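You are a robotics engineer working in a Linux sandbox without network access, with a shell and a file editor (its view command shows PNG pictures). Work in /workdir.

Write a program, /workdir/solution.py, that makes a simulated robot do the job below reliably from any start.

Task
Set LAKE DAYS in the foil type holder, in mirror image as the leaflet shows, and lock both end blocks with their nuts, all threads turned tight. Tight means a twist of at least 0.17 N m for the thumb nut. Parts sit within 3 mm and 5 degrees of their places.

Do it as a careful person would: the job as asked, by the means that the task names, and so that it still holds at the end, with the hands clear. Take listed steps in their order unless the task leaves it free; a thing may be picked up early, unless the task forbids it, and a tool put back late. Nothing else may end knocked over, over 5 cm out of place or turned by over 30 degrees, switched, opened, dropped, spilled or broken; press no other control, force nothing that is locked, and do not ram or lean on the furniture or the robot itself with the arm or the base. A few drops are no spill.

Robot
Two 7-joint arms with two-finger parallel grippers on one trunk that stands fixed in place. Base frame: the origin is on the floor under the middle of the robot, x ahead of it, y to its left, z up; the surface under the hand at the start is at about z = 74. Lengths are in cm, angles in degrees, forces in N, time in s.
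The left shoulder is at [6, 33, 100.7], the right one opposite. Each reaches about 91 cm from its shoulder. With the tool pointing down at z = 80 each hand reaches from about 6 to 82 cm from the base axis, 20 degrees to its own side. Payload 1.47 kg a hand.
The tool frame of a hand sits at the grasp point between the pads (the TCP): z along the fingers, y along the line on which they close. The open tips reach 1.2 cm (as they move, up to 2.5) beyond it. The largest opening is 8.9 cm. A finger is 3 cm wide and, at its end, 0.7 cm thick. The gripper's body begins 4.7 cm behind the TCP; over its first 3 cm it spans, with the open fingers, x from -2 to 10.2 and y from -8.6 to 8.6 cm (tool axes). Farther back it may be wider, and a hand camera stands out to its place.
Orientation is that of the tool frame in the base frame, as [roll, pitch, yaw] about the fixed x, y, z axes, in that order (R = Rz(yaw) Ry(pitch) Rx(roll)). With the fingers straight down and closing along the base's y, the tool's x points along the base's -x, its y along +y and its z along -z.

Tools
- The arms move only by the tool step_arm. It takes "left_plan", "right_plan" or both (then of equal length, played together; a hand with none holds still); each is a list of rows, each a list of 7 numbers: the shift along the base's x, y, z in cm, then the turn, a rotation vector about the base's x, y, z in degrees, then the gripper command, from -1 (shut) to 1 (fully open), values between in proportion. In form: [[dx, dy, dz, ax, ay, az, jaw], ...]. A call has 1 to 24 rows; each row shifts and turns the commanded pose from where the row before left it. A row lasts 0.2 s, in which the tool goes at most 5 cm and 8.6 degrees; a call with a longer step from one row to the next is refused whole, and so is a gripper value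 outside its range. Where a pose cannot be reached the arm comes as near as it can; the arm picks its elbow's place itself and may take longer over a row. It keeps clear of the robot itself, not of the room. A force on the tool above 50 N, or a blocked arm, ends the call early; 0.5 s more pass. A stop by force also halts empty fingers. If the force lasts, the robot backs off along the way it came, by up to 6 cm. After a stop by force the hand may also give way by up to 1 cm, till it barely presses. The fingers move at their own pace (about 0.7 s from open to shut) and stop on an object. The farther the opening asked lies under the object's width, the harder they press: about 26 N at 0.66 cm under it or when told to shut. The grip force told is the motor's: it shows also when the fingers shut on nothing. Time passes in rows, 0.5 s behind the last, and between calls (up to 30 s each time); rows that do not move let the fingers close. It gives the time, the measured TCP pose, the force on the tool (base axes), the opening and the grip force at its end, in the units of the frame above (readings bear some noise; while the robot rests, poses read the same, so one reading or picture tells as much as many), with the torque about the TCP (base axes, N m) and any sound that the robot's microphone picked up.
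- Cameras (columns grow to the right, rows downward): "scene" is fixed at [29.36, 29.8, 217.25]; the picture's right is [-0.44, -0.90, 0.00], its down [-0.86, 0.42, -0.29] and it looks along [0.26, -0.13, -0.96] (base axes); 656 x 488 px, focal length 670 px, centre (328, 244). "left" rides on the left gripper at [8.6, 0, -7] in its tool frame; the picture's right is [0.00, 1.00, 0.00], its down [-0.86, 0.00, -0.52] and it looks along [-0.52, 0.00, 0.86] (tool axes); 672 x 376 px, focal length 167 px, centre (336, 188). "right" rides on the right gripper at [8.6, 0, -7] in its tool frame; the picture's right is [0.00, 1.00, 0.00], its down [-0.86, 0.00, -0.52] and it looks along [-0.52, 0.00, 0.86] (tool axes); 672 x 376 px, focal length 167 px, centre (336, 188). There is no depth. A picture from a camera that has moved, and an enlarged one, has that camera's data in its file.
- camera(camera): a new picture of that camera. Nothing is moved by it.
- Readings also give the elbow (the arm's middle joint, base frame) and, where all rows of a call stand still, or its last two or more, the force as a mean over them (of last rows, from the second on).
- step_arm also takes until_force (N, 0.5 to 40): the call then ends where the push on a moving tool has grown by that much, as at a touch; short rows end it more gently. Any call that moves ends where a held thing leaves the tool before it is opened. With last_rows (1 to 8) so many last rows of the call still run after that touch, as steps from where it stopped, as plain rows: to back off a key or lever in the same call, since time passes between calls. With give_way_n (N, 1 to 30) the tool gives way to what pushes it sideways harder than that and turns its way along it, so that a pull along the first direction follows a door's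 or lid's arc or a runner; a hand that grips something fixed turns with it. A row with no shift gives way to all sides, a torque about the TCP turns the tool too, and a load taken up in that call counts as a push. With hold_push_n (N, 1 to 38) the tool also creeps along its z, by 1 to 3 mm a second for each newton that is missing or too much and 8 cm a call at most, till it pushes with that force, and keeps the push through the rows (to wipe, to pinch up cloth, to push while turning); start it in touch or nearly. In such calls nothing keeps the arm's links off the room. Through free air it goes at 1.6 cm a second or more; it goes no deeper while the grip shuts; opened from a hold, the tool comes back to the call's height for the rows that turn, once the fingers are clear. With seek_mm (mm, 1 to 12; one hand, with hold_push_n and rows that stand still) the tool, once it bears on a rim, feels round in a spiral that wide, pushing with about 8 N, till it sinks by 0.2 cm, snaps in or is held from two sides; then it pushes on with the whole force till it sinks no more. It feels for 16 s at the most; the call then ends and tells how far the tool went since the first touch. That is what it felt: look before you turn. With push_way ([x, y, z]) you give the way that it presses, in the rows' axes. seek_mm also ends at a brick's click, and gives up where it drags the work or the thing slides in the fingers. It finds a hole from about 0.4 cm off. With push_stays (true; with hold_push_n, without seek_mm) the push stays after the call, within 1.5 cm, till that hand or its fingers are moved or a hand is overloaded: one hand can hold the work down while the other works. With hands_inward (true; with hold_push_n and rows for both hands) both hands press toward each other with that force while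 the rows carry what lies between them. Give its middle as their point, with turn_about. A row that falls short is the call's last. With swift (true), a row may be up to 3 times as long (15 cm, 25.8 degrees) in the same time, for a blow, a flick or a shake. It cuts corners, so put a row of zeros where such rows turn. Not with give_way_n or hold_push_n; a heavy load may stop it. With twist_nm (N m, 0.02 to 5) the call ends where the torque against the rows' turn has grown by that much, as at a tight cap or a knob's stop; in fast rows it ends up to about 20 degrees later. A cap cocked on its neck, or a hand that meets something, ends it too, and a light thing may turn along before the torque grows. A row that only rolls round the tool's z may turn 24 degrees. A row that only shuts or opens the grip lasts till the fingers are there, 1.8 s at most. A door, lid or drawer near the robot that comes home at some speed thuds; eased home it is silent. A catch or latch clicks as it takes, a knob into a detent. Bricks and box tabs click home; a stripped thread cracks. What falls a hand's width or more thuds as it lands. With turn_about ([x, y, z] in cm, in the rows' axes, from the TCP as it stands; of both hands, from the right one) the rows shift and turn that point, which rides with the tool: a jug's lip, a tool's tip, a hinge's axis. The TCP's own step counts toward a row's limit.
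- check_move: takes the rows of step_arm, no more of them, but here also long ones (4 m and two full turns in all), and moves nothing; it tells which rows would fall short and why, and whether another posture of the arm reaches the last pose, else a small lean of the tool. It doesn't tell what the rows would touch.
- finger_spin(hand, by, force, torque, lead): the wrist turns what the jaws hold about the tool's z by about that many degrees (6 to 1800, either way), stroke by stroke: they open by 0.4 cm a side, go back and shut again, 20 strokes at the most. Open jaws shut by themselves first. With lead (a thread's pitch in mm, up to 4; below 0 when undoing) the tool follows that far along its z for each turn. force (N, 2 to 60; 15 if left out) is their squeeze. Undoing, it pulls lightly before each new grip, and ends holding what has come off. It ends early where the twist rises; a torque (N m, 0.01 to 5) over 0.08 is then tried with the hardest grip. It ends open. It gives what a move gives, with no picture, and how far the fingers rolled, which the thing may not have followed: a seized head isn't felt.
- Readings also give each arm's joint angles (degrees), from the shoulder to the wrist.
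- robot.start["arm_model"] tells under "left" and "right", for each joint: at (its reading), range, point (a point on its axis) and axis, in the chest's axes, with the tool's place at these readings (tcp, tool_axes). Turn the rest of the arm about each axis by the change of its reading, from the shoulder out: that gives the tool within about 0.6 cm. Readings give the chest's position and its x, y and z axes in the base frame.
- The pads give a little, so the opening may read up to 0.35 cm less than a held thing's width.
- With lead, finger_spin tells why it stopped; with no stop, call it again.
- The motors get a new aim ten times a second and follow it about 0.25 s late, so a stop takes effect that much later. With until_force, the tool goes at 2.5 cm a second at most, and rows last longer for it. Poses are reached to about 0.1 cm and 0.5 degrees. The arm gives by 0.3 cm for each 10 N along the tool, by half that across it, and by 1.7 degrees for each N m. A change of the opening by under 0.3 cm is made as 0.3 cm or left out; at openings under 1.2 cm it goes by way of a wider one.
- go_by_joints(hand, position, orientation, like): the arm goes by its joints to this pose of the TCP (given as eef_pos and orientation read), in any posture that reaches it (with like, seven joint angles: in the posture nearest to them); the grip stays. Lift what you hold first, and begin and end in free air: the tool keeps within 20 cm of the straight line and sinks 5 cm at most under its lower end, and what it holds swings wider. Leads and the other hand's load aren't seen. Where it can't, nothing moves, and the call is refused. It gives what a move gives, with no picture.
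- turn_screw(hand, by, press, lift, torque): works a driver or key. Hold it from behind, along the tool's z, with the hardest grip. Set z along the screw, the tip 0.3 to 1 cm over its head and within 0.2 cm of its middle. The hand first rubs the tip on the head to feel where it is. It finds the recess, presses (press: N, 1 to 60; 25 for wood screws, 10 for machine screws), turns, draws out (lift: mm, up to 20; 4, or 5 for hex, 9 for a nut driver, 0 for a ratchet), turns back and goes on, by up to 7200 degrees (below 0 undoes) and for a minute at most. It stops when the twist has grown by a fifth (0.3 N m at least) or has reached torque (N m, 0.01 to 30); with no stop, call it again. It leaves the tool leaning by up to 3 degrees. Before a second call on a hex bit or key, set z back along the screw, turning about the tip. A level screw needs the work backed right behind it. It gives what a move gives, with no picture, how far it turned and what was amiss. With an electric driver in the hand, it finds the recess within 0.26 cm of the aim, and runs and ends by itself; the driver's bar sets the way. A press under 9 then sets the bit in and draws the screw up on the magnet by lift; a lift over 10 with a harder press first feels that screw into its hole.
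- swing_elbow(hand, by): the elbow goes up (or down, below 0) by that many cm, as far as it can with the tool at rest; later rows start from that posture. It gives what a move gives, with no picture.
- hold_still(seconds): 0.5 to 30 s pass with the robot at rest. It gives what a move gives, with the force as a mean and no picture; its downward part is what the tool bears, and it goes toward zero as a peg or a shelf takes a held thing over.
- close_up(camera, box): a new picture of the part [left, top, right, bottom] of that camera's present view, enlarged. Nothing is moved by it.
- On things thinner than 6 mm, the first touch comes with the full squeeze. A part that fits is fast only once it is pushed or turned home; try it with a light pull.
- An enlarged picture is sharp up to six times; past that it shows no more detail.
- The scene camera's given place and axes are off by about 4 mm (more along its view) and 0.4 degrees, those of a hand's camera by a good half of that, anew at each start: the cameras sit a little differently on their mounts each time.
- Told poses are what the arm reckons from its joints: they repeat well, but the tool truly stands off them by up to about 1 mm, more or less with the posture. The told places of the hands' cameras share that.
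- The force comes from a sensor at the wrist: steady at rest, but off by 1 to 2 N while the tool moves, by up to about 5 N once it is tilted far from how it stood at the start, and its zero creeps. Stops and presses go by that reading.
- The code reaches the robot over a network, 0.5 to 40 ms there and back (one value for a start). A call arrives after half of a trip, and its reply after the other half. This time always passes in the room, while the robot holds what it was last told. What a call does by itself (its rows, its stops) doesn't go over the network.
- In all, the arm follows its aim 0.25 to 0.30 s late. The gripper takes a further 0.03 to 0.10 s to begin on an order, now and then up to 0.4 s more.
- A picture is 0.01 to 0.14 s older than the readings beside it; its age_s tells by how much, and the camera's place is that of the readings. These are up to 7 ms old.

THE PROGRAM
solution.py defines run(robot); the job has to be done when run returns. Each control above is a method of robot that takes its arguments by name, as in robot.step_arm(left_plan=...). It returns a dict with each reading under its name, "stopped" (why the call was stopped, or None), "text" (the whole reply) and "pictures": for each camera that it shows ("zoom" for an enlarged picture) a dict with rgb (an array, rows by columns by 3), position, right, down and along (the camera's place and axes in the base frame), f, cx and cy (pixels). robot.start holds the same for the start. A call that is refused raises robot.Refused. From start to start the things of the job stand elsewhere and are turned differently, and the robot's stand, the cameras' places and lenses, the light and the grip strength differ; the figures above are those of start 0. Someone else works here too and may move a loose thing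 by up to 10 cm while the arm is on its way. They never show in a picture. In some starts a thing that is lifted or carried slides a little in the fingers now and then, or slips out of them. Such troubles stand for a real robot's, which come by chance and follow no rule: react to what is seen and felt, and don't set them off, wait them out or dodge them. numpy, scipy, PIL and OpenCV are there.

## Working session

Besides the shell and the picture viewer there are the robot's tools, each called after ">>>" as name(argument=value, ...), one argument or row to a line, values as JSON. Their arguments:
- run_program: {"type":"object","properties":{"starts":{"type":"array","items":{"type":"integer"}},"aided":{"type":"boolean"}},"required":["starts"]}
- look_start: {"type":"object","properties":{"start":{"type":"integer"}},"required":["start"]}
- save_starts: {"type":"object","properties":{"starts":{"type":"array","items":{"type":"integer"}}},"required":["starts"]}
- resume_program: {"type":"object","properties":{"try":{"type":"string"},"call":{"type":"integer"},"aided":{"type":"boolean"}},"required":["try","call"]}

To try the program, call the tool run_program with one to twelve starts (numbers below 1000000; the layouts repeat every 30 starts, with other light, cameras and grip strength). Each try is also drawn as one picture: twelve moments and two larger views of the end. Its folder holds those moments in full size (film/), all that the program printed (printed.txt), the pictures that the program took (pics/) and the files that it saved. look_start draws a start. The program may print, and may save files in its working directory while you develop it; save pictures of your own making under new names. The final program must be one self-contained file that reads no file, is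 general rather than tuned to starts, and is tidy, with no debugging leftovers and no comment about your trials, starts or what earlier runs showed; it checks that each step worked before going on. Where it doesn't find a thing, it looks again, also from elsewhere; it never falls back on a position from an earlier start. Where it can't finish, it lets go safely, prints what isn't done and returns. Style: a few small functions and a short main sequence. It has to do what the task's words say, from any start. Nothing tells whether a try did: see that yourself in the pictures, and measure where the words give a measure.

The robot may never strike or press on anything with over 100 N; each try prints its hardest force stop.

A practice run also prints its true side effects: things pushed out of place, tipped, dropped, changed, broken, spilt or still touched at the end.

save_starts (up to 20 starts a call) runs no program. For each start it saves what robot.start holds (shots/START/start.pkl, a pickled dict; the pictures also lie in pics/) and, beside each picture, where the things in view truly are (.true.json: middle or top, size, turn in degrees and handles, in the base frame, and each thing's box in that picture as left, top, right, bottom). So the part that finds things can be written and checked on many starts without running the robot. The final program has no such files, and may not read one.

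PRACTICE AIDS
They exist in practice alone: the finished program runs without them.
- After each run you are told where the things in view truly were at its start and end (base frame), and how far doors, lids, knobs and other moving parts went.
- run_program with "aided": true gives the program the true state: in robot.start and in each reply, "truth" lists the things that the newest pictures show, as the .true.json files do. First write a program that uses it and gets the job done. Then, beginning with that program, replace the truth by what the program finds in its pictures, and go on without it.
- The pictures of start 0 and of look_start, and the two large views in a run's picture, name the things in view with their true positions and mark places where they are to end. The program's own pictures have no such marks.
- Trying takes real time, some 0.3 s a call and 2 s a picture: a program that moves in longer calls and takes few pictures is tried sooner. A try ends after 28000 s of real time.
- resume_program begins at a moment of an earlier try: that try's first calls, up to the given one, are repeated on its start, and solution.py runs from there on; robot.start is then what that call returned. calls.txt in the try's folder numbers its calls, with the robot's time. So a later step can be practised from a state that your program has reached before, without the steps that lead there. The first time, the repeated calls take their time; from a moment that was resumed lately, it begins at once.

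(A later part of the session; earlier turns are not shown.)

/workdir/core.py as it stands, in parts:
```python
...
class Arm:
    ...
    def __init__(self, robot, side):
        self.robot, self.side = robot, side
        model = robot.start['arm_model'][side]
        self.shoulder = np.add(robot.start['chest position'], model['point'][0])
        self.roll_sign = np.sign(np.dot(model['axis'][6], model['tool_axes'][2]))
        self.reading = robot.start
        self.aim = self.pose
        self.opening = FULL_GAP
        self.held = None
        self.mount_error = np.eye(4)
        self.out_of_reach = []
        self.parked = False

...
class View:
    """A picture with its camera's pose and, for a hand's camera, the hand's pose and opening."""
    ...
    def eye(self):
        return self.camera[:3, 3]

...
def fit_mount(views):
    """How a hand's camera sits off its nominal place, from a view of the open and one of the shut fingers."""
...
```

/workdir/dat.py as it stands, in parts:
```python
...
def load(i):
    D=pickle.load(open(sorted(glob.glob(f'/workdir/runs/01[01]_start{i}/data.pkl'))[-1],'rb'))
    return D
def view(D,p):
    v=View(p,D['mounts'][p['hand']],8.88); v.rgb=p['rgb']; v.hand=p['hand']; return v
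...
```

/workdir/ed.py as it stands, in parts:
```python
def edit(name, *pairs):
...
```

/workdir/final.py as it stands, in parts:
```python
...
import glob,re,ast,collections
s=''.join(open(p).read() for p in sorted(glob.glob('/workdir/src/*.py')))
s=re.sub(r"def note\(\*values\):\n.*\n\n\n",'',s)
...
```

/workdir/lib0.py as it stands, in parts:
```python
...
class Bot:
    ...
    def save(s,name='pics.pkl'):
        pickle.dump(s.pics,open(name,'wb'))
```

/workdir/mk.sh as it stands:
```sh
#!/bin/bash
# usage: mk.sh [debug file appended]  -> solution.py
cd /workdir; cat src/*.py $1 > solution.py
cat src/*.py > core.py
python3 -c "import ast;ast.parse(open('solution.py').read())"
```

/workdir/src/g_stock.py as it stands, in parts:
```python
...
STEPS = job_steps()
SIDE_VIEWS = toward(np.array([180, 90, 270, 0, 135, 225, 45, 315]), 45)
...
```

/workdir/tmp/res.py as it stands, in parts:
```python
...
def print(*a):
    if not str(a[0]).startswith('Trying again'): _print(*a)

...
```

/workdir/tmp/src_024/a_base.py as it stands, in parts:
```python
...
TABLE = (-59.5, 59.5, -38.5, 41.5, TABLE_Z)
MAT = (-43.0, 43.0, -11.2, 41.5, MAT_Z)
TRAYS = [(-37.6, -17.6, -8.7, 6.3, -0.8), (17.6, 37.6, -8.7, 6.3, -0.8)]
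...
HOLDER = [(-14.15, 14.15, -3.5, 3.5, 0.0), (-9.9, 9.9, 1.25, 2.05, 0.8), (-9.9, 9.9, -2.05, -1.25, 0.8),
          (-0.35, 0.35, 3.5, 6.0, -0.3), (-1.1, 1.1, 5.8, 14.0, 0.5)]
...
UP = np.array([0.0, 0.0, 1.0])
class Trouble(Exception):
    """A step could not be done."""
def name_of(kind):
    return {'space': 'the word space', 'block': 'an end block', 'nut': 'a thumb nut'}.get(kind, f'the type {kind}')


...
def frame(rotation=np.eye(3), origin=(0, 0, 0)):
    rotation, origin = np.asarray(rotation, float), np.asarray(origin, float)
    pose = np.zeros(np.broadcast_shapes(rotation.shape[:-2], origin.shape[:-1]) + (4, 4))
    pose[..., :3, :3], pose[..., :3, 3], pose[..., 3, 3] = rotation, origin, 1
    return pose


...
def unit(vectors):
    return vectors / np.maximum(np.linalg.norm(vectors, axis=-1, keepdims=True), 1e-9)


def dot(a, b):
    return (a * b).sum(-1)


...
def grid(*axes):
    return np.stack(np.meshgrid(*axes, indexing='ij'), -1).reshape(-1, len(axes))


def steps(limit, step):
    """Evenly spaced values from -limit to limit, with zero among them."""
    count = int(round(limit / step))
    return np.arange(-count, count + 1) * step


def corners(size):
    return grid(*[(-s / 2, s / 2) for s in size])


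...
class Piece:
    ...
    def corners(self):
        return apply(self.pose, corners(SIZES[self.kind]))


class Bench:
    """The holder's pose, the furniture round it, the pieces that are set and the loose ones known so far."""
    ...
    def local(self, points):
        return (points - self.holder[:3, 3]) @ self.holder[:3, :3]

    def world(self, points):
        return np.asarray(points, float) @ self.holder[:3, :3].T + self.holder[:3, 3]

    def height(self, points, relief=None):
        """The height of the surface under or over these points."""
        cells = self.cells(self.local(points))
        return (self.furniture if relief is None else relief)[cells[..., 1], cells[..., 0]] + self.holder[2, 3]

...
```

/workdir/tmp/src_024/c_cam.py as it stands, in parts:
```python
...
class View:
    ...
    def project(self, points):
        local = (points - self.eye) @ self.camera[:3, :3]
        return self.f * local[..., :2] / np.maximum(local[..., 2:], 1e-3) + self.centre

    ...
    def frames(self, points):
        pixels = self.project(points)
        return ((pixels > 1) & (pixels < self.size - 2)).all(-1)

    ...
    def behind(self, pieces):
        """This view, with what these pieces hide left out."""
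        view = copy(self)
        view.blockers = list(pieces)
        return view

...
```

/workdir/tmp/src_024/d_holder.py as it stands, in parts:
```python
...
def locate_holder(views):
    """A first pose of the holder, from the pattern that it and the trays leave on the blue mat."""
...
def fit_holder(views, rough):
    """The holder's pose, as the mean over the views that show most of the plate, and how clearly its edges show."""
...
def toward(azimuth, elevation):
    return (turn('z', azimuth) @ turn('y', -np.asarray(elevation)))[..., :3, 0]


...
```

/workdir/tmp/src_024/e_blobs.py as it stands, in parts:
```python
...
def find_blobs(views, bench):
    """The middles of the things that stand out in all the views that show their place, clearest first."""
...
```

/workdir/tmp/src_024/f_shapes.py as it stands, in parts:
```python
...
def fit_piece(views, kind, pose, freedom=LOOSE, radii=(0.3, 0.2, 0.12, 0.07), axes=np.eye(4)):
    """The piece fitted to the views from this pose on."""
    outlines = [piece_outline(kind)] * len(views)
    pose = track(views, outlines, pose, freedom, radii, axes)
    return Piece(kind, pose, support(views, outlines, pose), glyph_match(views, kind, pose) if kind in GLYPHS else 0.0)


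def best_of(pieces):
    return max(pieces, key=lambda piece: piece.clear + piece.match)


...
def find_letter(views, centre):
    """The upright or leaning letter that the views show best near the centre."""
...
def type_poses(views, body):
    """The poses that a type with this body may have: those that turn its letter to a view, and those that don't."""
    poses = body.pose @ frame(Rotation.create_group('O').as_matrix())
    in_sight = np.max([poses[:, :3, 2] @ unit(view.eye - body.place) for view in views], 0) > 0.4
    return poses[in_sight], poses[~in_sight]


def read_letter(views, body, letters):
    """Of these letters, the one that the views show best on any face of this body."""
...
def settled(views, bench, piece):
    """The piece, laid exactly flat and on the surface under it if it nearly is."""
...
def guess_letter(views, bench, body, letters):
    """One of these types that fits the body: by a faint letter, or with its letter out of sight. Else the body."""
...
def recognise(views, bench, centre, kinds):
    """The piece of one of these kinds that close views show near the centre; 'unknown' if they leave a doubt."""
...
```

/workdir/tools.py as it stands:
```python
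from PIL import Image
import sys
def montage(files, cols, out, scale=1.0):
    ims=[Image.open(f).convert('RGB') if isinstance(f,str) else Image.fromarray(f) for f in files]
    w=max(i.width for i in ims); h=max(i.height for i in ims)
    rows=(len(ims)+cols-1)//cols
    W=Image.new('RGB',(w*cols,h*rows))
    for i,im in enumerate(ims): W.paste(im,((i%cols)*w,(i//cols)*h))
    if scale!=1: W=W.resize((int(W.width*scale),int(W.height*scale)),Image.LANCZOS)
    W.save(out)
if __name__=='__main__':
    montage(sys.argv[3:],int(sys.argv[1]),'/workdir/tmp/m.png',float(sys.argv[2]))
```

```bash
cd /workdir && ./mk.sh >/dev/null; python3 final.py; cat dat.py | head -50; cat > tmp/raw.py <<'EOF'
import sys; sys.path.insert(0,'/workdir')
from core import *
import json, glob, os
from PIL import Image
np.set_printoptions(suppress=True, precision=2, linewidth=200)
def nums(run):
    return sorted(int(os.path.basename(f).split('_')[0]) for f in glob.glob(f'/workdir/runs/{run}/pics/*_zoom.json'))
def rawpic(run,n,name='zoom'):
    b=f'/workdir/runs/{run}/pics/{n:03d}_{name}'
    p=json.load(open(b+'.json')); p['rgb']=np.array(Image.open(b+'.png').convert('RGB')); return p
def mounts(run):
    ns=nums(run); res=[]
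    for a,b in zip(ns,ns[1:]):
        pa,pb=(json.load(open(f'/workdir/runs/{run}/pics/{n:03d}_zoom.json')) for n in (a,b))
        if abs(pa['f']/167.1-3.2)<0.1 and abs(pb['f']/167.1-5)<0.15 and np.linalg.norm(np.subtract(pa['position'],pb['position']))<0.3:
            m,c=fit_mount([View(rawpic(run,a),np.eye(4),8.88),View(rawpic(run,b),np.eye(4),0)])
            res.append((a,m,c))
            if len(res)==2: break
    return res
EOF
cat > tmp/x.py <<'EOF'
from raw import *
for run in ('025_start74','025_start78'):
    ns=nums(run)
    print(run,len(ns),[(a,c) for a,m,c in mounts(run)])
    for n in ns[:26]+ns[-75:]:
        p=json.load(open(f'/workdir/runs/{run}/pics/{n:03d}_zoom.json'))
        print(n, round(p['f']/167.1,1), np.array(p['position']).round(0), end=' | ')
    print()
EOF
python3 tmp/x.py
```

```text
1738 lines False
import sys; sys.path.insert(0,'/workdir')
from core import *
import pickle,glob,time
from tools import montage
np.set_printoptions(suppress=True,precision=2,linewidth=200)
def load(i):
    D=pickle.load(open(sorted(glob.glob(f'/workdir/runs/01[01]_start{i}/data.pkl'))[-1],'rb'))
    return D
def view(D,p):
    v=View(p,D['mounts'][p['hand']],8.88); v.rgb=p['rgb']; v.hand=p['hand']; return v
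SETS=(2,10,8,15,17,18,19,22,23,27,3,11)
def kind_of(name):
    return {'word space':'space','end block':'block','thumb nut':'nut'}.get(name) or (name.split()[1].upper() if name.startswith('letter') else None)
def rectify(v,pose,half,res,img=None):
    g=np.arange(-half,half+1e-6,res); X,Y=np.meshgrid(g,-g)
    P=apply(pose,np.c_[X.ravel(),Y.ravel(),0*X.ravel()]).reshape(len(g),len(g),3)
    return v.sample(v.project(P),img)
025_start74 1137 [(8, np.float64(0.8044252992614666)), (32, np.float64(0.8222583536242368))]
8 3.2 [52. 34. 91.] | 11 4.9 [52. 34. 91.] | 13 2.0 [ 41.  39. 103.] | 14 2.0 [ 41.  39. 103.] | 17 2.0 [ 52.  21. 103.] | 18 2.0 [ 52.  21. 103.] | 20 2.0 [ 63.  40. 103.] | 21 2.0 [ 63.  40. 103.] | 24 2.0 [ 73.  21. 103.] | 25 2.0 [ 73.  21. 103.] | 27 2.0 [ 82.  40. 103.] | 28 2.0 [ 82.  40. 103.] | 32 3.2 [ 52. -27.  91.] | 34 4.9 [ 52. -26.  91.] | 37 2.0 [ 41. -32. 103.] | 38 2.0 [ 41. -32. 103.] | 40 2.0 [ 52. -14. 103.] | 41 2.0 [ 52. -14. 103.] | 44 2.0 [ 63. -33. 103.] | 45 2.0 [ 63. -33. 103.] | 47 2.0 [ 73. -14. 103.] | 48 2.0 [ 73. -14. 103.] | 50 2.0 [ 82. -33. 103.] | 51 2.0 [ 82. -33. 103.] | 54 3.4 [ 72. -28.  93.] | 56 3.6 [ 60. -26.  91.] | 2186 4.4 [36. -1. 91.] | 2188 6.0 [51. 14. 91.] | 2190 4.3 [ 51. -16.  91.] | 2192 6.0 [66. -1. 91.] | 2194 3.1 [ 73. -30.  93.] | 2196 3.6 [ 60. -32.  91.] | 2198 3.6 [ 73. -15.  91.] | 2200 6.0 [ 73. -45.  91.] | 2203 3.4 [73. 36. 93.] | 2205 3.6 [60. 34. 91.] | 2207 3.4 [73. 51. 91.] | 2209 5.1 [73. 24. 91.] | 2213 3.1 [ 73. -27.  93.] | 2215 3.7 [ 60. -26.  91.] | 2217 6.0 [ 73. -12.  91.] | 2219 3.5 [ 73. -42.  91.] | 2222 3.4 [73. 39. 93.] | 2224 3.7 [60. 37. 91.] | 2226 3.4 [73. 54. 91.] | 2228 6.0 [73. 24. 91.] | 2230 3.0 [60. 16. 96.] | 2232 4.1 [45. 16. 94.] | 2234 3.6 [60. 31. 94.] | 2236 6.0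 [60.  1. 94.] | 2239 4.1 [75. 16. 94.] | 2241 2.6 [53. 23. 94.] | 2243 3.1 [60. 12. 96.] | 2245 4.1 [45. 12. 95.] | 2249 3.4 [55.  4. 94.] | 2250 3.0 [55.  4. 94.] | 2251 2.6 [55.  4. 94.] | 2254 2.0 [ 41.  40. 103.] | 2255 2.0 [ 41.  40. 103.] | 2257 2.0 [ 52.  22. 103.] | 2258 2.0 [ 52.  22. 103.] | 2260 2.0 [ 63.  40. 103.] | 2261 2.0 [ 63.  40. 103.] | 2263 2.0 [ 73.  22. 103.] | 2264 2.0 [ 73.  22. 103.] | 2266 2.0 [ 80.  40. 103.] | 2267 2.0 [ 80.  40. 103.] | 2270 2.0 [ 41. -33. 103.] | 2271 2.0 [ 41. -33. 103.] | 2273 2.0 [ 52. -14. 103.] | 2274 2.0 [ 52. -14. 103.] | 2276 2.0 [ 63. -33. 103.] | 2277 2.0 [ 63. -33. 103.] | 2279 2.0 [ 73. -14. 103.] | 2280 2.0 [ 73. -14. 103.] | 2282 2.0 [ 82. -33. 103.] | 2283 2.0 [ 82. -33. 103.] | 2285 3.4 [ 73. -30.  93.] | 2287 3.7 [ 60. -29.  91.] | 2289 6.0 [ 73. -15.  91.] | 2291 4.8 [ 73. -45.  91.] | 2295 3.4 [73. 36. 93.] | 2297 3.6 [60. 34. 91.] | 2299 3.4 [73. 51. 91.] | 2301 6.0 [73. 21. 91.] | 2304 3.1 [ 73. -27.  93.] | 2306 3.6 [ 60. -26.  91.] | 2308 6.0 [ 73. -12.  91.] | 2310 3.4 [ 73. -42.  91.] | 2313 3.4 [73. 39. 93.] | 2315 3.6 [60. 37. 91.] | 2317 3.5 [73. 54. 91.] | 2319 5.1 [73. 27. 91.] | 2321 4.1 [60. 16. 96.] | 2323 3.8 [48. 16. 94.] | 2325 3.6 [60. 31. 94.] | 2327 6.0 [60.  1. 94.] | 2329 4.1 [75. 16. 94.] | 2331 3.2 [54. 26. 94.] | 2334 3.4 [60. 12. 96.] | 2336 2.9 [49.  9. 94.] | 
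025_start78 1451 [(8, np.float64(0.756509671264929)), (32, np.float64(0.7880470920650104))]
8 3.2 [52. 33. 91.] | 11 4.9 [52. 33. 91.] | 13 2.0 [ 42.  39. 103.] | 14 2.0 [ 42.  39. 103.] | 17 2.0 [ 52.  21. 103.] | 18 2.0 [ 52.  21. 103.] | 20 2.0 [ 63.  39. 103.] | 21 2.0 [ 63.  39. 103.] | 23 2.0 [ 74.  21. 103.] | 24 2.0 [ 74.  21. 103.] | 27 2.0 [ 80.  39. 103.] | 28 2.0 [ 80.  39. 103.] | 32 3.2 [ 52. -27.  91.] | 34 4.9 [ 52. -27.  91.] | 36 2.0 [ 41. -33. 103.] | 37 2.0 [ 41. -33. 103.] | 40 2.0 [ 53. -15. 103.] | 41 2.0 [ 53. -15. 103.] | 43 2.0 [ 64. -33. 103.] | 44 2.0 [ 64. -33. 103.] | 46 2.0 [ 74. -15. 103.] | 47 2.0 [ 74. -15. 103.] | 50 2.0 [ 80. -33. 103.] | 51 2.0 [ 80. -33. 103.] | 54 3.4 [ 72. -28.  93.] | 56 3.6 [ 60. -26.  91.] | 2851 3.0 [60.  3. 95.] | 2852 3.0 [60.  3. 95.] | 2854 2.0 [ 41.  40. 103.] | 2855 2.0 [ 41.  40. 103.] | 2857 2.0 [ 52.  22. 103.] | 2858 2.0 [ 52.  22. 103.] | 2860 2.0 [ 63.  40. 103.] | 2861 2.0 [ 63.  40. 103.] | 2863 2.0 [ 73.  22. 103.] | 2864 2.0 [ 73.  22. 103.] | 2866 2.0 [ 80.  40. 103.] | 2867 2.0 [ 80.  40. 103.] | 2870 2.0 [ 41. -32. 103.] | 2871 2.0 [ 41. -32. 103.] | 2873 2.0 [ 52. -14. 103.] | 2874 2.0 [ 52. -14. 103.] | 2876 2.0 [ 63. -32. 103.] | 2877 2.0 [ 63. -32. 103.] | 2879 2.0 [ 73. -14. 103.] | 2880 2.0 [ 73. -14. 103.] | 2882 2.0 [ 82. -32. 103.] | 2883 2.0 [ 82. -32. 103.] | 2885 4.0 [46.  0. 92.] | 2887 3.8 [34. -0. 90.] | 2889 6.0 [46. 15. 90.] | 2891 4.2 [ 46. -15.  90.] | 2893 5.1 [58. -0. 90.] | 2895 3.6 [35. 11. 90.] | 2897 3.4 [48. -1. 92.] | 2899 3.4 [30.  1. 90.] | 2901 6.0 [47. 14. 90.] | 2903 4.3 [ 47. -16.  90.] | 2908 3.4 [50.  6. 93.] | 2910 3.8 [38.  6. 91.] | 2912 3.2 [50. 19. 91.] | 2914 6.0 [50. -9. 91.] | 2917 3.1 [ 66. -33.  94.] | 2919 3.6 [ 53. -32.  92.] | 2921 6.0 [ 66. -18.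  92.] | 2923 3.5 [ 66. -48.  92.] | 2926 3.4 [51.  8. 93.] | 2928 3.8 [38.  9. 91.] | 2930 3.2 [51. 21. 91.] | 2932 6.0 [51. -6. 91.] | 2935 3.0 [ 59. -31.  94.] | 2937 3.6 [ 46. -29.  92.] | 2939 6.0 [ 59. -16.  92.] | 2941 4.8 [ 59. -46.  92.] | 2944 3.0 [60. 17. 95.] | 2946 3.6 [47. 16. 93.] | 2948 3.5 [60. 32. 93.] | 2950 6.0 [60.  2. 93.] | 2952 4.0 [59.  1. 95.] | 2954 4.1 [45.  1. 93.] | 2956 3.0 [60. 11. 93.] | 2958 6.0 [ 60. -14.  93.] | 2960 4.1 [75.  1. 93.] | 2962 3.6 [49. 12. 93.] | 2966 3.4 [50. -2. 93.] | 2968 3.8 [38. -2. 91.] | 2970 6.0 [50. 13. 91.] | 2972 4.3 [ 50. -17.  91.] | 2974 3.1 [ 73. -30.  93.] | 2976 3.7 [ 60. -32.  91.] | 2978 3.5 [ 73. -15.  91.] | 2980 6.0 [ 73. -45.  91.] | 2982 2.9 [ 73. -27.  93.] | 2984 3.6 [ 60. -28.  91.] | 2986 3.5 [ 73. -12.  91.] | 2988 6.0 [ 73. -42.  91.] | 2990 3.4 [60. -0. 97.] | 2992 3.0 [49.  3. 94.] | 2994 4.1 [60. 15. 95.] | 2996 4.1 [60. -3. 96.] | 2998 3.0 [49.  0. 95.] | 
```

```bash
cd /workdir && cat >> tmp/raw.py <<'EOF'
import pickle
from tools import montage
def setup(run):
    f=f'/workdir/tmp/setup_{run}.pkl'
    if os.path.exists(f): return pickle.load(open(f,'rb'))
    (a,ml,_),(b,mr,_)=mounts(run)
    ns=nums(run); i,j=ns.index(a),ns.index(b)
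    views=[View(rawpic(run,n),ml,8.88) for n in ns[i+2:i+12]]+[View(rawpic(run,n),mr,8.88) for n in ns[j+2:j+12]]
    first=[View(rawpic(run,0,'scene'))]+[View(rawpic(run,0,s),np.eye(4),8.88) for s in ('left','right')]
    holder,c=fit_holder(views,locate_holder(first))
    pickle.dump((ml,mr,holder),open(f,'wb'))
    return ml,mr,holder
def rv(run,n,m,gap=8.88):
    p=rawpic(run,n); v=View(p,m,gap); v.rgb=p['rgb']; v.n=n; return v
def surveyviews(run,first):
    ml,mr,holder=setup(run); ns=nums(run); i=ns.index(first)
    return [rv(run,n,ml) for n in ns[i:i+10]]+[rv(run,n,mr) for n in ns[i+10:i+20]], Bench(holder)
EOF
cat > tmp/x.py <<'EOF'
from raw import *
for run,first,P in (('025_start74',2254,(81.0,3.4,75.9)),('025_start78',2854,(45.6,-0.1,74.9))):
    views,bench=surveyviews(run,first)
    P=np.array(P)
    print(run,bench.holder[:3,3],bench.local(P))
    for c,s in find_blobs(views,bench): print('  ',bench.local(c),round(float(s),2))
    ims=[]
    for v in views:
        if v.frames(P[None])[0]:
            print(v.n,v.project(P),unit(v.eye-P)[2])
            im=v.rgb.copy(); cv2.circle(im,tuple(np.rint(v.project(P)).astype(int).tolist()),30,(255,0,0),1); ims.append(im)
    Image.fromarray(np.vstack([np.hstack(ims[k:k+2]+[np.zeros_like(ims[0])]*(2-len(ims[k:k+2]))) for k in range(0,len(ims),2)])).save(f'tmp/m_{run}.png')
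EOF
python3 tmp/x.py
```

```text
025_start74 [59.98  3.55 76.8 ] [ 0.1  21.02 -0.9 ]
   [12.02  0.11  1.1 ] 0.99
   [-11.79  -0.08   1.1 ] 0.99
   [ 9.52 -0.19  1.1 ] 0.91
   [33.46 -4.   -0.1 ] 0.88
   [-9.56 -0.4   1.1 ] 0.84
   [-6.27 -0.46  1.1 ] 0.8
   [ 6.9 -0.4  1.1] 0.8
   [-27.4   -3.96  -0.1 ] 0.77
   [-21.67   2.26  -0.1 ] 0.74
   [33.73 12.96 -0.5 ] 0.71
   [-32.15  12.85  -0.5 ] 0.67
   [30.49 13.06 -0.5 ] 0.67
   [13.64 -0.59  1.1 ] 0.64
   [-13.46  -0.73   1.1 ] 0.62
   [10.49  1.17  1.1 ] 0.57
   [13.52  1.01  1.1 ] 0.54
   [ 4.65 -0.5   1.1 ] 0.54
   [-13.29   0.82   1.1 ] 0.54
   [-10.54   1.16   1.1 ] 0.53
   [-4.13 -0.75  1.1 ] 0.52
   [ 1.53 -0.68  1.1 ] 0.51
   [-35.25  12.75  -0.5 ] 0.5
   [-0.66 -0.63  1.1 ] 0.47
   [8.22 0.98 1.1 ] 0.41
   [11.04 -1.16  1.1 ] 0.34
   [-7.93  0.67  1.1 ] 0.34
2267 [516.56 160.86] 0.5924929677365411
2282 [159.73 157.74] 0.5997479756933174
025_start78 [60.08  3.62 76.8 ] [  3.69 -14.49  -1.9 ]
   [-34.6   12.29  -0.5 ] 0.99
   [  3.63 -14.45  -1.7 ] 0.99
   [12.01  0.1   1.1 ] 0.98
   [-31.24 -13.66  -1.7 ] 0.98
   [-25.68  15.12  -0.5 ] 0.97
   [ 6.2  -0.08  1.1 ] 0.97
   [ 3.92 -0.22  1.1 ] 0.94
   [-43.75  -0.51  -1.7 ] 0.94
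   [  4.22 -10.15  -0.5 ] 0.94
   [ 9.24 -0.07  1.1 ] 0.93
   [-32.53  12.21  -0.5 ] 0.93
   [ 12.65 -10.14  -0.5 ] 0.91
   [33.48 -3.83 -0.1 ] 0.87
   [35.61  0.39 -0.1 ] 0.86
   [-27.21  -3.93  -0.1 ] 0.76
   [-21.6    2.27  -0.1 ] 0.72
   [33.74 12.83 -0.5 ] 0.71
   [13.65 -0.55  1.1 ] 0.69
   [30.54 13.03 -0.5 ] 0.67
   [-31.02 -11.97  -1.7 ] 0.62
   [13.57  0.95  1.1 ] 0.55
   [  4.62 -12.6   -1.7 ] 0.52
   [10.74  1.25  1.1 ] 0.42
   [36.31  2.02 -0.1 ] 0.4
   [4.92 1.   1.1 ] 0.4
   [-2.81 -9.74 -0.5 ] 0.39
   [36.81  5.42 -0.1 ] 0.39
   [-4.97 -9.47 -0.5 ] 0.38
   [-36.02  12.4   -0.5 ] 0.38
   [  2.57 -10.29  -0.5 ] 0.37
   [34.26 -1.44 -0.1 ] 0.36
   [10.86 -1.16  1.1 ] 0.34
   [-33.59  11.04  -0.5 ] 0.33
   [-13.53  -0.22   1.1 ] 0.33
   [ 2.14 -0.48  1.1 ] 0.31
   [7.5  0.98 1.1 ] 0.31
   [  5.81 -10.1   -0.5 ] 0.31
2855 [614.42  64.76] 0.571568003735298
2858 [265.3  239.11] 0.775040629160326
2861 [405.27 349.93] 0.5398288000440618
2870 [171.68  66.6 ] 0.6517596190258396
2873 [501.13 236.89] 0.8738218987516958
2876 [344.71 352.32] 0.6037973258965119
```

```bash
cd /workdir && cat > tmp/x.py <<'EOF'
from raw import *
run='025_start74'
views,bench=surveyviews(run,2254)
cell=0.5
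xs, ys = steps(TABLE[1] - 1, cell), np.arange(TABLE[2] + 1, 41, cell)
local = grid(xs, ys, [0]).reshape(len(xs), len(ys), 3)
points = bench.world(local); points[..., 2] = np.minimum(bench.height(points), bench.holder[2, 3]) + 0.8
seen=sum((v.frames(points) & (unit(v.eye - points)[..., 2] > 0.62)).astype(int) for v in views)
im=np.array([[255,0,0],[255,200,0],[0,200,0],[0,120,200],[0,0,255],[0,0,120],[0,0,0],[0,0,0],[0,0,0]],np.uint8)[seen].transpose(1,0,2)[::-1]
im=cv2.resize(im,None,fx=5,fy=5,interpolation=cv2.INTER_NEAREST)
def px(x,y): return (int((x-xs[0])/cell*5),int((ys[-1]-y)/cell*5))
for b in [MAT]+TRAYS+HOLDER+[(-21.5,21.5,23,41,0)]: cv2.rectangle(im,px(b[0],b[2]),px(b[1],b[3]),(255,255,255),1)
Image.fromarray(im).save('tmp/cov.png')
run='025_start78'
ml,mr,h=setup(run)
ims=[rawpic(run,n)['rgb'] for n in (2885,2887,2889,2891,2893,2895)]
print([i.shape for i in ims])
ims=[cv2.resize(i,(672,376)) for i in ims]
Image.fromarray(np.vstack([np.hstack(ims[k:k+2]) for k in (0,2,4)])).save('tmp/m.png')
EOF
python3 tmp/x.py
```

```text
[(376, 672, 3), (376, 672, 3), (376, 672, 3), (376, 672, 3), (376, 672, 3), (376, 672, 3)]
```

View /workdir/tmp/cov.png

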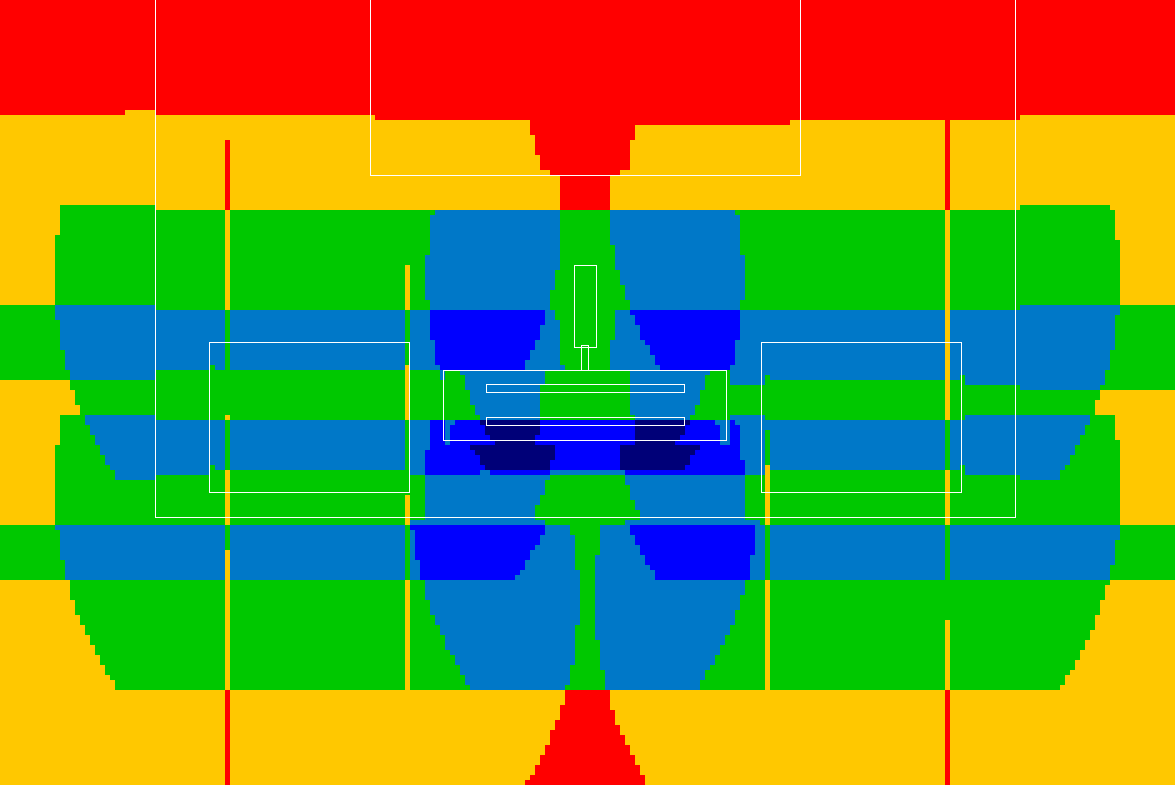

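View /workdir/tmp/m.png

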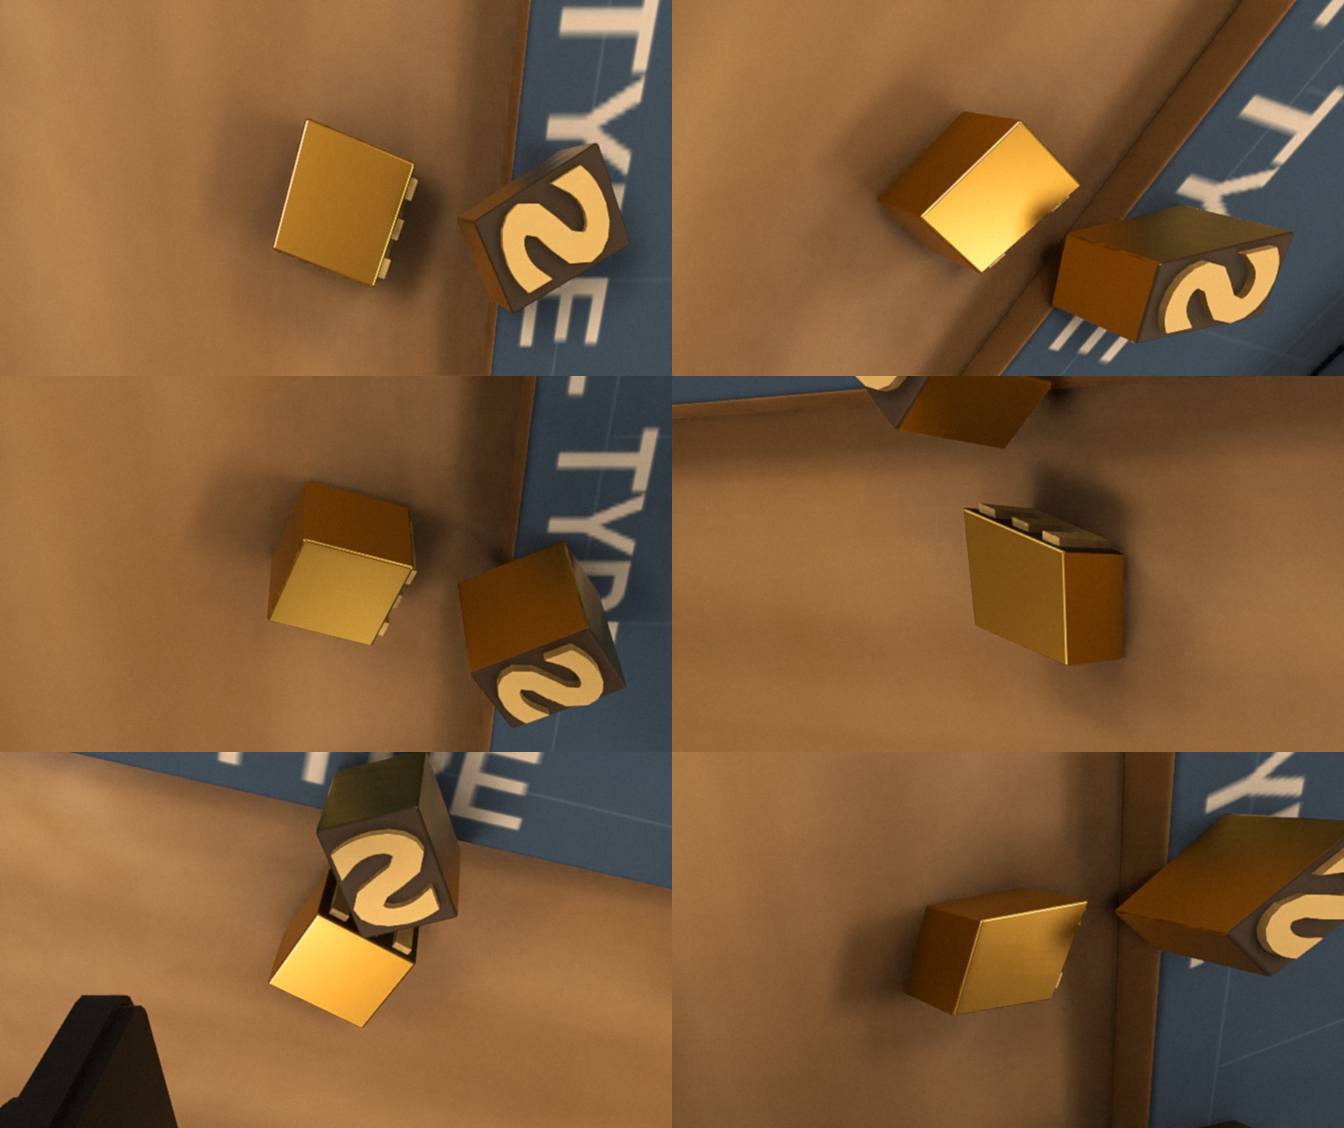

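```bash
cd /workdir && cat > tmp/x.py <<'EOF'
from raw import *
import time
run='025_start78'
views,bench=surveyviews(run,2854)
ml,mr,h=setup(run)
blobs=find_blobs(views,bench)
centre=[c for c,s in blobs if np.linalg.norm(c[:2]-(45.6,-0.1))<1][0]
cS=[c for c,s in blobs if np.linalg.norm(bench.local(c)[:2]-(4.2,-10.15))<1][0]
above = sorted((view for view in views if view.frames(cS + corners((2.5, 2.5, 2))).all()), key=lambda view: -unit(view.eye - cS)[2])[:3]
S=settled(above,bench,find_letter(above,cS)); print(S.kind,S.place,S.match)
bench.loose=[S]
vs=[rv(run,n,mr).behind([S]) for n in (2885,2887,2889,2891,2893,2895)]
for k in range(2,7):
    t=time.time(); p=recognise(vs[:k],bench,centre,['E']); print(k,p.kind,p.place,p.clear,p.match,round(time.time()-t,1))
q=guess_letter(vs,bench,p,['E']); print(q.kind,q.place,q.clear,q.match)
r=read_letter(vs,p,['E']); print('read',r.kind,r.place,r.clear,r.match,r.pose[:3,:3])
seen,hidden=type_poses(vs,p)
print(len(seen),len(hidden))
for pose in list(seen)+list(hidden):
    f=fit_piece(vs,'E',pose); print(f.pose[:3,0],f.pose[:3,2],round(f.clear,2),round(f.match,2), [round(float(dot(unit(v.eye-f.place),f.pose[:3,2])),2) for v in vs])
EOF
python3 tmp/x.py
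```

```text
S [49.43 -0.38 76.4 ] 0.8902810631780483
2 unknown [45.62  0.1  74.9 ] 0.7452856407354133 0.0 1.3
3 unknown [45.46  0.01 74.9 ] 0.7104106153824927 0.0 2.0
4 unknown [45.46  0.02 74.96] 0.6950415691691192 0.0 2.7
5 unknown [45.46  0.02 74.96] 0.7266994596721833 0.0 3.5
6 unknown [45.46  0.02 74.95] 0.720392982473915 0.0 4.1
unknown [45.46  0.02 74.95] 0.720392982473915 0.0
read E [45.72  0.24 74.87] 0.22788608449797979 0.16835870439897752 [[ 0.95  0.31  0.09]
 [-0.3   0.95 -0.06]
 [-0.1   0.03  0.99]]
20 4
[ 0.01 -0.01 -1.  ] [ 0.94 -0.33  0.01] 0.72 0.0 [0.0, -0.59, -0.23, 0.24, 0.6, -0.63]
[-0.01  0.01  1.  ] [ 0.94 -0.33  0.01] 0.71 0.0 [0.0, -0.59, -0.23, 0.24, 0.6, -0.63]
[-0.01  0.01  1.  ] [-0.94  0.33 -0.01] 0.55 0.07 [-0.01, 0.58, 0.23, -0.25, -0.6, 0.63]
[ 0.01 -0.01 -1.  ] [-0.94  0.33 -0.01] 0.55 -0.34 [-0.01, 0.58, 0.23, -0.25, -0.6, 0.63]
[0.31 0.95 0.07] [-0.01 -0.08  1.  ] 0.23 0.17 [1.0, 0.78, 0.65, 0.77, 0.77, 0.67]
[-0.95  0.3  -0.13] [ 0.31  0.95 -0.06] 0.37 -0.08 [-0.06, -0.24, 0.62, -0.7, 0.15, 0.28]
[ 0.95 -0.3   0.13] [ 0.31  0.95 -0.06] 0.37 -0.18 [-0.06, -0.24, 0.62, -0.7, 0.15, 0.28]
[ 0.95 -0.31  0.02] [-0.31 -0.95  0.04] 0.33 -0.09 [0.03, 0.22, -0.64, 0.69, -0.17, -0.3]
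[-0.31 -0.95 -0.1 ] [-0.02 -0.1   0.99] 0.26 0.2 [0.99, 0.79, 0.64, 0.79, 0.76, 0.66]
[-0.95  0.31 -0.04] [-0.31 -0.95  0.05] 0.34 -0.13 [0.04, 0.23, -0.63, 0.7, -0.16, -0.29]
[-0.02  0.   -1.  ] [ 0.34  0.94 -0.  ] 0.54 0.28 [-0.0, -0.22, 0.65, -0.66, 0.22, 0.29]
[-0.36 -0.93 -0.11] [-0.93  0.36 -0.02] 0.3 -0.17 [-0.02, 0.57, 0.24, -0.27, -0.6, 0.63]
[0.36 0.93 0.1 ] [-0.93  0.36 -0.02] 0.3 -0.04 [-0.02, 0.57, 0.24, -0.27, -0.6, 0.63]
[-0.93  0.35 -0.08] [-0.06  0.07  1.  ] 0.28 0.13 [1.0, 0.82, 0.76, 0.67, 0.73, 0.77]
[-0.01 -0.   -1.  ] [-0.33 -0.94  0.01] 0.55 0.26 [-0.0, 0.21, -0.66, 0.66, -0.21, -0.31]
[0.01 0.   1.  ] [-0.33 -0.94  0.01] 0.54 0.49 [-0.0, 0.21, -0.66, 0.66, -0.21, -0.31]
[ 0.01 -0.02  1.  ] [0.34 0.94 0.01] 0.53 0.31 [0.01, -0.21, 0.67, -0.64, 0.23, 0.31]
[ 0.93 -0.34  0.13] [-0.1   0.09  0.99] 0.26 0.08 [0.99, 0.84, 0.76, 0.65, 0.7, 0.8]
[-0.29 -0.95 -0.06] [ 0.95 -0.29 -0.09] 0.38 0.0 [-0.09, -0.66, -0.26, 0.15, 0.53, -0.68]
[0.3  0.95 0.05] [ 0.95 -0.29 -0.09] 0.37 0.0 [-0.09, -0.66, -0.27, 0.15, 0.53, -0.68]
[-0.31 -0.94 -0.14] [ 0.03  0.13 -0.99] 0.47 0.0 [-0.99, -0.8, -0.61, -0.81, -0.75, -0.65]
[0.31 0.94 0.14] [ 0.03  0.13 -0.99] 0.47 0.0 [-0.99, -0.8, -0.61, -0.81, -0.75, -0.65]
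[ 0.93 -0.36  0.02] [ 0.01 -0.04 -1.  ] 0.4 0.0 [-1.0, -0.79, -0.74, -0.69, -0.76, -0.73]
[-0.93  0.36 -0.02] [ 0.01 -0.04 -1.  ] 0.4 0.0 [-1.0, -0.79, -0.74, -0.69, -0.76, -0.73]
```

```bash
cd /workdir && cat > tmp/x.py <<'EOF'
from raw import *
run='025_start74'
ns=nums(run)
calls=open(f'runs/{run}/calls.txt').read().splitlines()
info={n:json.load(open(f'/workdir/runs/{run}/pics/{n:03d}_zoom.json')) for n in ns}
surv=[n for n in ns if abs(info[n]['f']/167.1-2)<0.01]
second=surv[20]; print(second)
i=ns.index(second)
for n in ns[i-14:i]: print(n, round(info[n]['f']/167.1,1), np.array(info[n]['position']).round(1))
ims=[cv2.resize(rawpic(run,n)['rgb'],(448,251)) for n in ns[i-9:i]]
Image.fromarray(np.vstack([np.hstack(ims[k:k+3]) for k in (0,3,6)])).save('tmp/m.png')
print(len(calls))
for c in calls[second-110:second-70]: print(c,end=' | ')
EOF
python3 tmp/x.py; ls runs/025_start74/film
```

```text
123
79 3.4 [78.1  7.5 93.3]
81 3.8 [66.   7.3 91.2]
84 4.1 [46.   0.7 92.2]
86 3.6 [36.2  0.7 90.1]
90 5.7 [ 72.5 -20.3  90.4]
96 4.0 [60.   0.3 90. ]
97 2.7 [60.   0.3 90. ]
105 2.8 [59.9  3.6 95.1]
106 2.8 [59.9  3.6 95.1]
107 2.9 [59.9  3.6 95.1]
111 6.0 [84.5  7.4 91.8]
118 3.1 [60.   3.7 94.9]
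119 3.1 [60.   3.7 94.9]
120 3.1 [60.   3.7 95. ]
2255
14 24.2 s close_up | 15 26.7 s step_arm | 16 26.8 s close_up | 17 26.8 s close_up | 18 29.2 s step_arm | 19 29.2 s close_up | 20 29.2 s close_up | 21 31.6 s step_arm | 22 31.6 s close_up | 23 31.6 s close_up | 24 35.0 s step_arm | 25 38.0 s step_arm | 26 38.0 s close_up | 27 39.3 s step_arm | 28 39.4 s close_up | 29 42.5 s step_arm | 30 42.5 s close_up | 31 42.5 s close_up | 32 45.1 s step_arm | 33 45.1 s close_up | 34 45.1 s close_up | 35 47.7 s step_arm | 36 47.7 s close_up | 37 47.8 s close_up | 38 50.1 s step_arm | 39 50.2 s close_up | 40 50.2 s close_up | 41 52.6 s step_arm | 42 52.6 s close_up | 43 52.6 s close_up | 44 66.1 s step_arm | 45 66.1 s close_up | 46 69.8 s step_arm | 47 69.9 s close_up | 48 76.3 s step_arm | 49 79.0 s step_arm | 50 79.0 s close_up | 51 83.2 s step_arm | 52 83.2 s close_up | 53 88.2 s step_arm | 00_0s.png
01_88s.png
02_266s.png
03_622s.png
04_1081s.png
05_1751s.png
06_2443s.png
07_3758s.png
08_4428s.png
09_5172s.png
10_6402s.png
11_7115s.png
```

View /workdir/tmp/m.png

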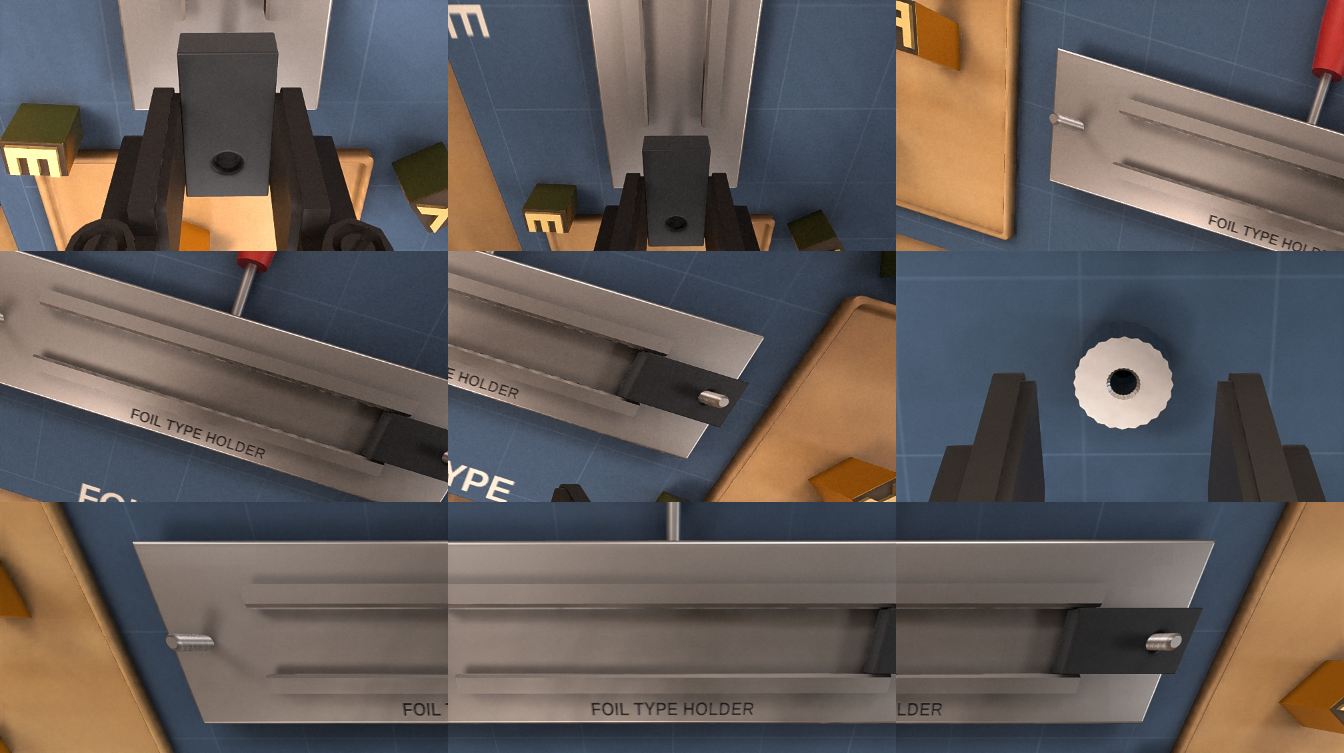

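```bash
cd /workdir && cat ed.py && cat mkres.py && cat > tmp/e.py <<'EOF'
import sys; sys.path.insert(0,'/workdir')
from ed import edit
edit('a_base', ("""        self.row, self.loose, self.block_rests = [], [], []
""","""        self.row, self.loose, self.block_rests = [], [], []
        self.vain_looks = 0
"""))
edit('d_holder', ("""    \"\"\"Pictures from above of this arm's half of the bench.\"\"\"
    side = 1 if arm.side == 'right' else -1
    views = []
    for x, y in ((36, -19), (18, -8), (36, 3), (18, 13), (36, 22)):
""","""    \"\"\"Pictures from above of this arm's half of the bench; from other places after each look that was in vain.\"\"\"
    side = 1 if arm.side == 'right' else -1
    views = []
    for x, y in SURVEY_STATIONS + SURVEY_SHIFTS[bench.vain_looks % len(SURVEY_SHIFTS)]:
"""),
("""# ---------------------------------------------------------------- looking

""","""# ---------------------------------------------------------------- looking

SURVEY_STATIONS = np.array([(30, -19), (18, -8), (36, 3), (18, 13), (30, 22)])
SURVEY_SHIFTS = [(0, 0), (-11, -3), (7, 3), (-6, 4), (3, -7)]


"""))
edit('f_shapes', (("def type_poses(views, body):", "    pieces = []\n    for letter in letters:"), '''def type_poses(body):
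    """The poses that a type with this body may have."""
    return body.pose @ frame(Rotation.create_group('O').as_matrix())


def read_letter(views, body, letters):
    """Of these letters, the one that the views show best on any face of this body."""
    starts = type_poses(body)
    starts = starts[np.max([starts[:, :3, 2] @ unit(view.eye - body.place) for view in views], 0) > 0.4]
'''),
("""        _, hidden = type_poses(views, body)
        piece = best_of([fit_piece(views, letter, pose) for letter in letters for pose in hidden] or [body])
    return settled(views, bench, piece) if piece.kind in letters and piece.clear > 0.55 else body
""","""        fits = (fit_piece(views, letter, pose) for letter in letters for pose in type_poses(body))
        piece = max(fits, key=lambda fit: fit.clear)
    return settled(views, bench, piece) if piece.clear > 0.55 else body
"""))
edit('g_stock', ("SIDE_VIEWS = toward(np.array([180, 90, 270, 0, 135, 225, 45, 315]), 45)", "SIDES = np.array([180, 90, 270, 0, 135, 225, 45, 315])"),
("for direction in [UP, *SIDE_VIEWS]:", "for direction in [UP, *toward(SIDES + 35 * bench.vain_looks, 45)]:"))
edit('z_main', ("""    if not pieces:
        raise Trouble(f'{name_of(kind)} is not to be seen')
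""","""    bench.vain_looks = 0 if pieces else bench.vain_looks + 1
    if not pieces:
        raise Trouble(f'{name_of(kind)} is not to be seen')
"""),
("if len(bench.row) == len(STEPS) or mishaps > 20:", "if len(bench.row) == len(STEPS) or mishaps > 20 or bench.vain_looks >= len(SURVEY_SHIFTS):"))
EOF
python3 tmp/e.py && ./mk.sh && sed -n '/^def type_poses/,/^def directions/p' src/f_shapes.py && cat > tmp/x.py <<'EOF'
from raw import *
import time, core
run='025_start78'
views,bench=surveyviews(run,2854)
ml,mr,h=setup(run)
blobs=find_blobs(views,bench)
centre=[c for c,s in blobs if np.linalg.norm(c[:2]-(45.6,-0.1))<1][0]
cS=[c for c,s in blobs if np.linalg.norm(bench.local(c)[:2]-(4.2,-10.15))<1][0]
above = sorted((view for view in views if view.frames(cS + corners((2.5, 2.5, 2))).all()), key=lambda view: -unit(view.eye - cS)[2])[:3]
S=settled(above,bench,find_letter(above,cS))
bench.loose=[S]
vs=[rv(run,n,mr).behind([S]) for n in (2885,2887,2889,2891,2893,2895)]
p=recognise(vs,bench,centre,['E'])
for L in 'ELAKDYS':
    t=time.time(); q=guess_letter(vs,bench,p,[L]); print(L,q.kind,q.place,q.pose[:3,0],q.pose[:3,2],q.clear,q.match,round(time.time()-t,1))
EOF
python3 tmp/x.py
```

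```text
def edit(name, *pairs):
    p=f'/workdir/src/{name}.py'; s=open(p).read()
    for old,new in pairs:
        if isinstance(old,tuple):
            a=s.index(old[0]); b=s.index(old[1],a) if old[1] else len(s)
            s=s[:a]+new+s[b:]
        else:
            assert s.count(old)==1,(name,old,s.count(old))
            s=s.replace(old,new)
    open(p,'w').write(s)
# usage: python3 mkres.py RUN_DIR STATE_INDEX [steps mishaps real] -> solution.py that resumes there
import pickle,sys,base64,subprocess
st=pickle.load(open(f'/workdir/runs/{sys.argv[1]}/data.pkl','rb'))['states'][int(sys.argv[2])]
s=open('/workdir/tmp/dbg.py').read()+f"\nRESUME = {base64.b64encode(pickle.dumps(st))!r}\n"
if len(sys.argv)>3: s+="LIMIT_STEPS, LIMIT_MISHAPS, LIMIT_REAL = %s\n"%', '.join(sys.argv[3:6])
open('/workdir/tmp/res.py','w').write(s); subprocess.run(['/workdir/mk.sh','tmp/res.py']); print('call',st['n'],'row',len(st['row']))
def type_poses(body):
    """The poses that a type with this body may have."""
    return body.pose @ frame(Rotation.create_group('O').as_matrix())


def read_letter(views, body, letters):
    """Of these letters, the one that the views show best on any face of this body."""
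    starts = type_poses(body)
    starts = starts[np.max([starts[:, :3, 2] @ unit(view.eye - body.place) for view in views], 0) > 0.4]
    pieces = []
    for letter in letters:
        outlines = [Outline(glyph_edges(letter), spacing=0.3)] * len(views)
        poses = search_edges(views, outlines, starts, grid(*[steps(0.24, 0.12)] * 3), 0.06)
        pieces += [fit_piece(views, letter, pose, radii=(0.2, 0.12, 0.07)) for pose in poses[:2]]
    return right_way_round(views, best_of(pieces))


def directions(widest, step):
E E [45.6  -0.04 74.88] [ 0.  0. -1.] [ 0.94 -0.33 -0.  ] 0.7283493598791386 0.0 2.4
L L [45.61 -0.04 74.8 ] [-0.  0. -1.] [ 0.94 -0.33 -0.  ] 0.5474813818503892 0.0 2.2
A A [45.53 -0.01 74.57] [-0.94  0.33  0.  ] [-0.  0. -1.] 0.649029514013308 0.0 2.4
K K [45.6  -0.04 75.03] [0. 0. 1.] [ 0.94 -0.33  0.  ] 0.5049536807730787 0.0 2.5
D D [45.6  -0.04 74.69] [ 0. -0.  1.] [ 0.94 -0.33 -0.  ] 0.6528525329914936 0.0 2.5
Y Y [45.6  -0.02 74.56] [-0.33 -0.94 -0.  ] [ 0.94 -0.33 -0.  ] 0.669611064551964 0.0 2.5
S S [45.61 -0.04 74.93] [-0.  0.  1.] [ 0.94 -0.33 -0.  ] 0.6340337876234252 0.0 2.5
```

>>> save_starts(
  starts=[74,78],
)

```text
shots/74: start.pkl, pics/000_scene.true.json, pics/000_right.true.json, pics/000_left.true.json
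shots/78: start.pkl, pics/000_scene.true.json, pics/000_right.true.json, pics/000_left.true.json
```

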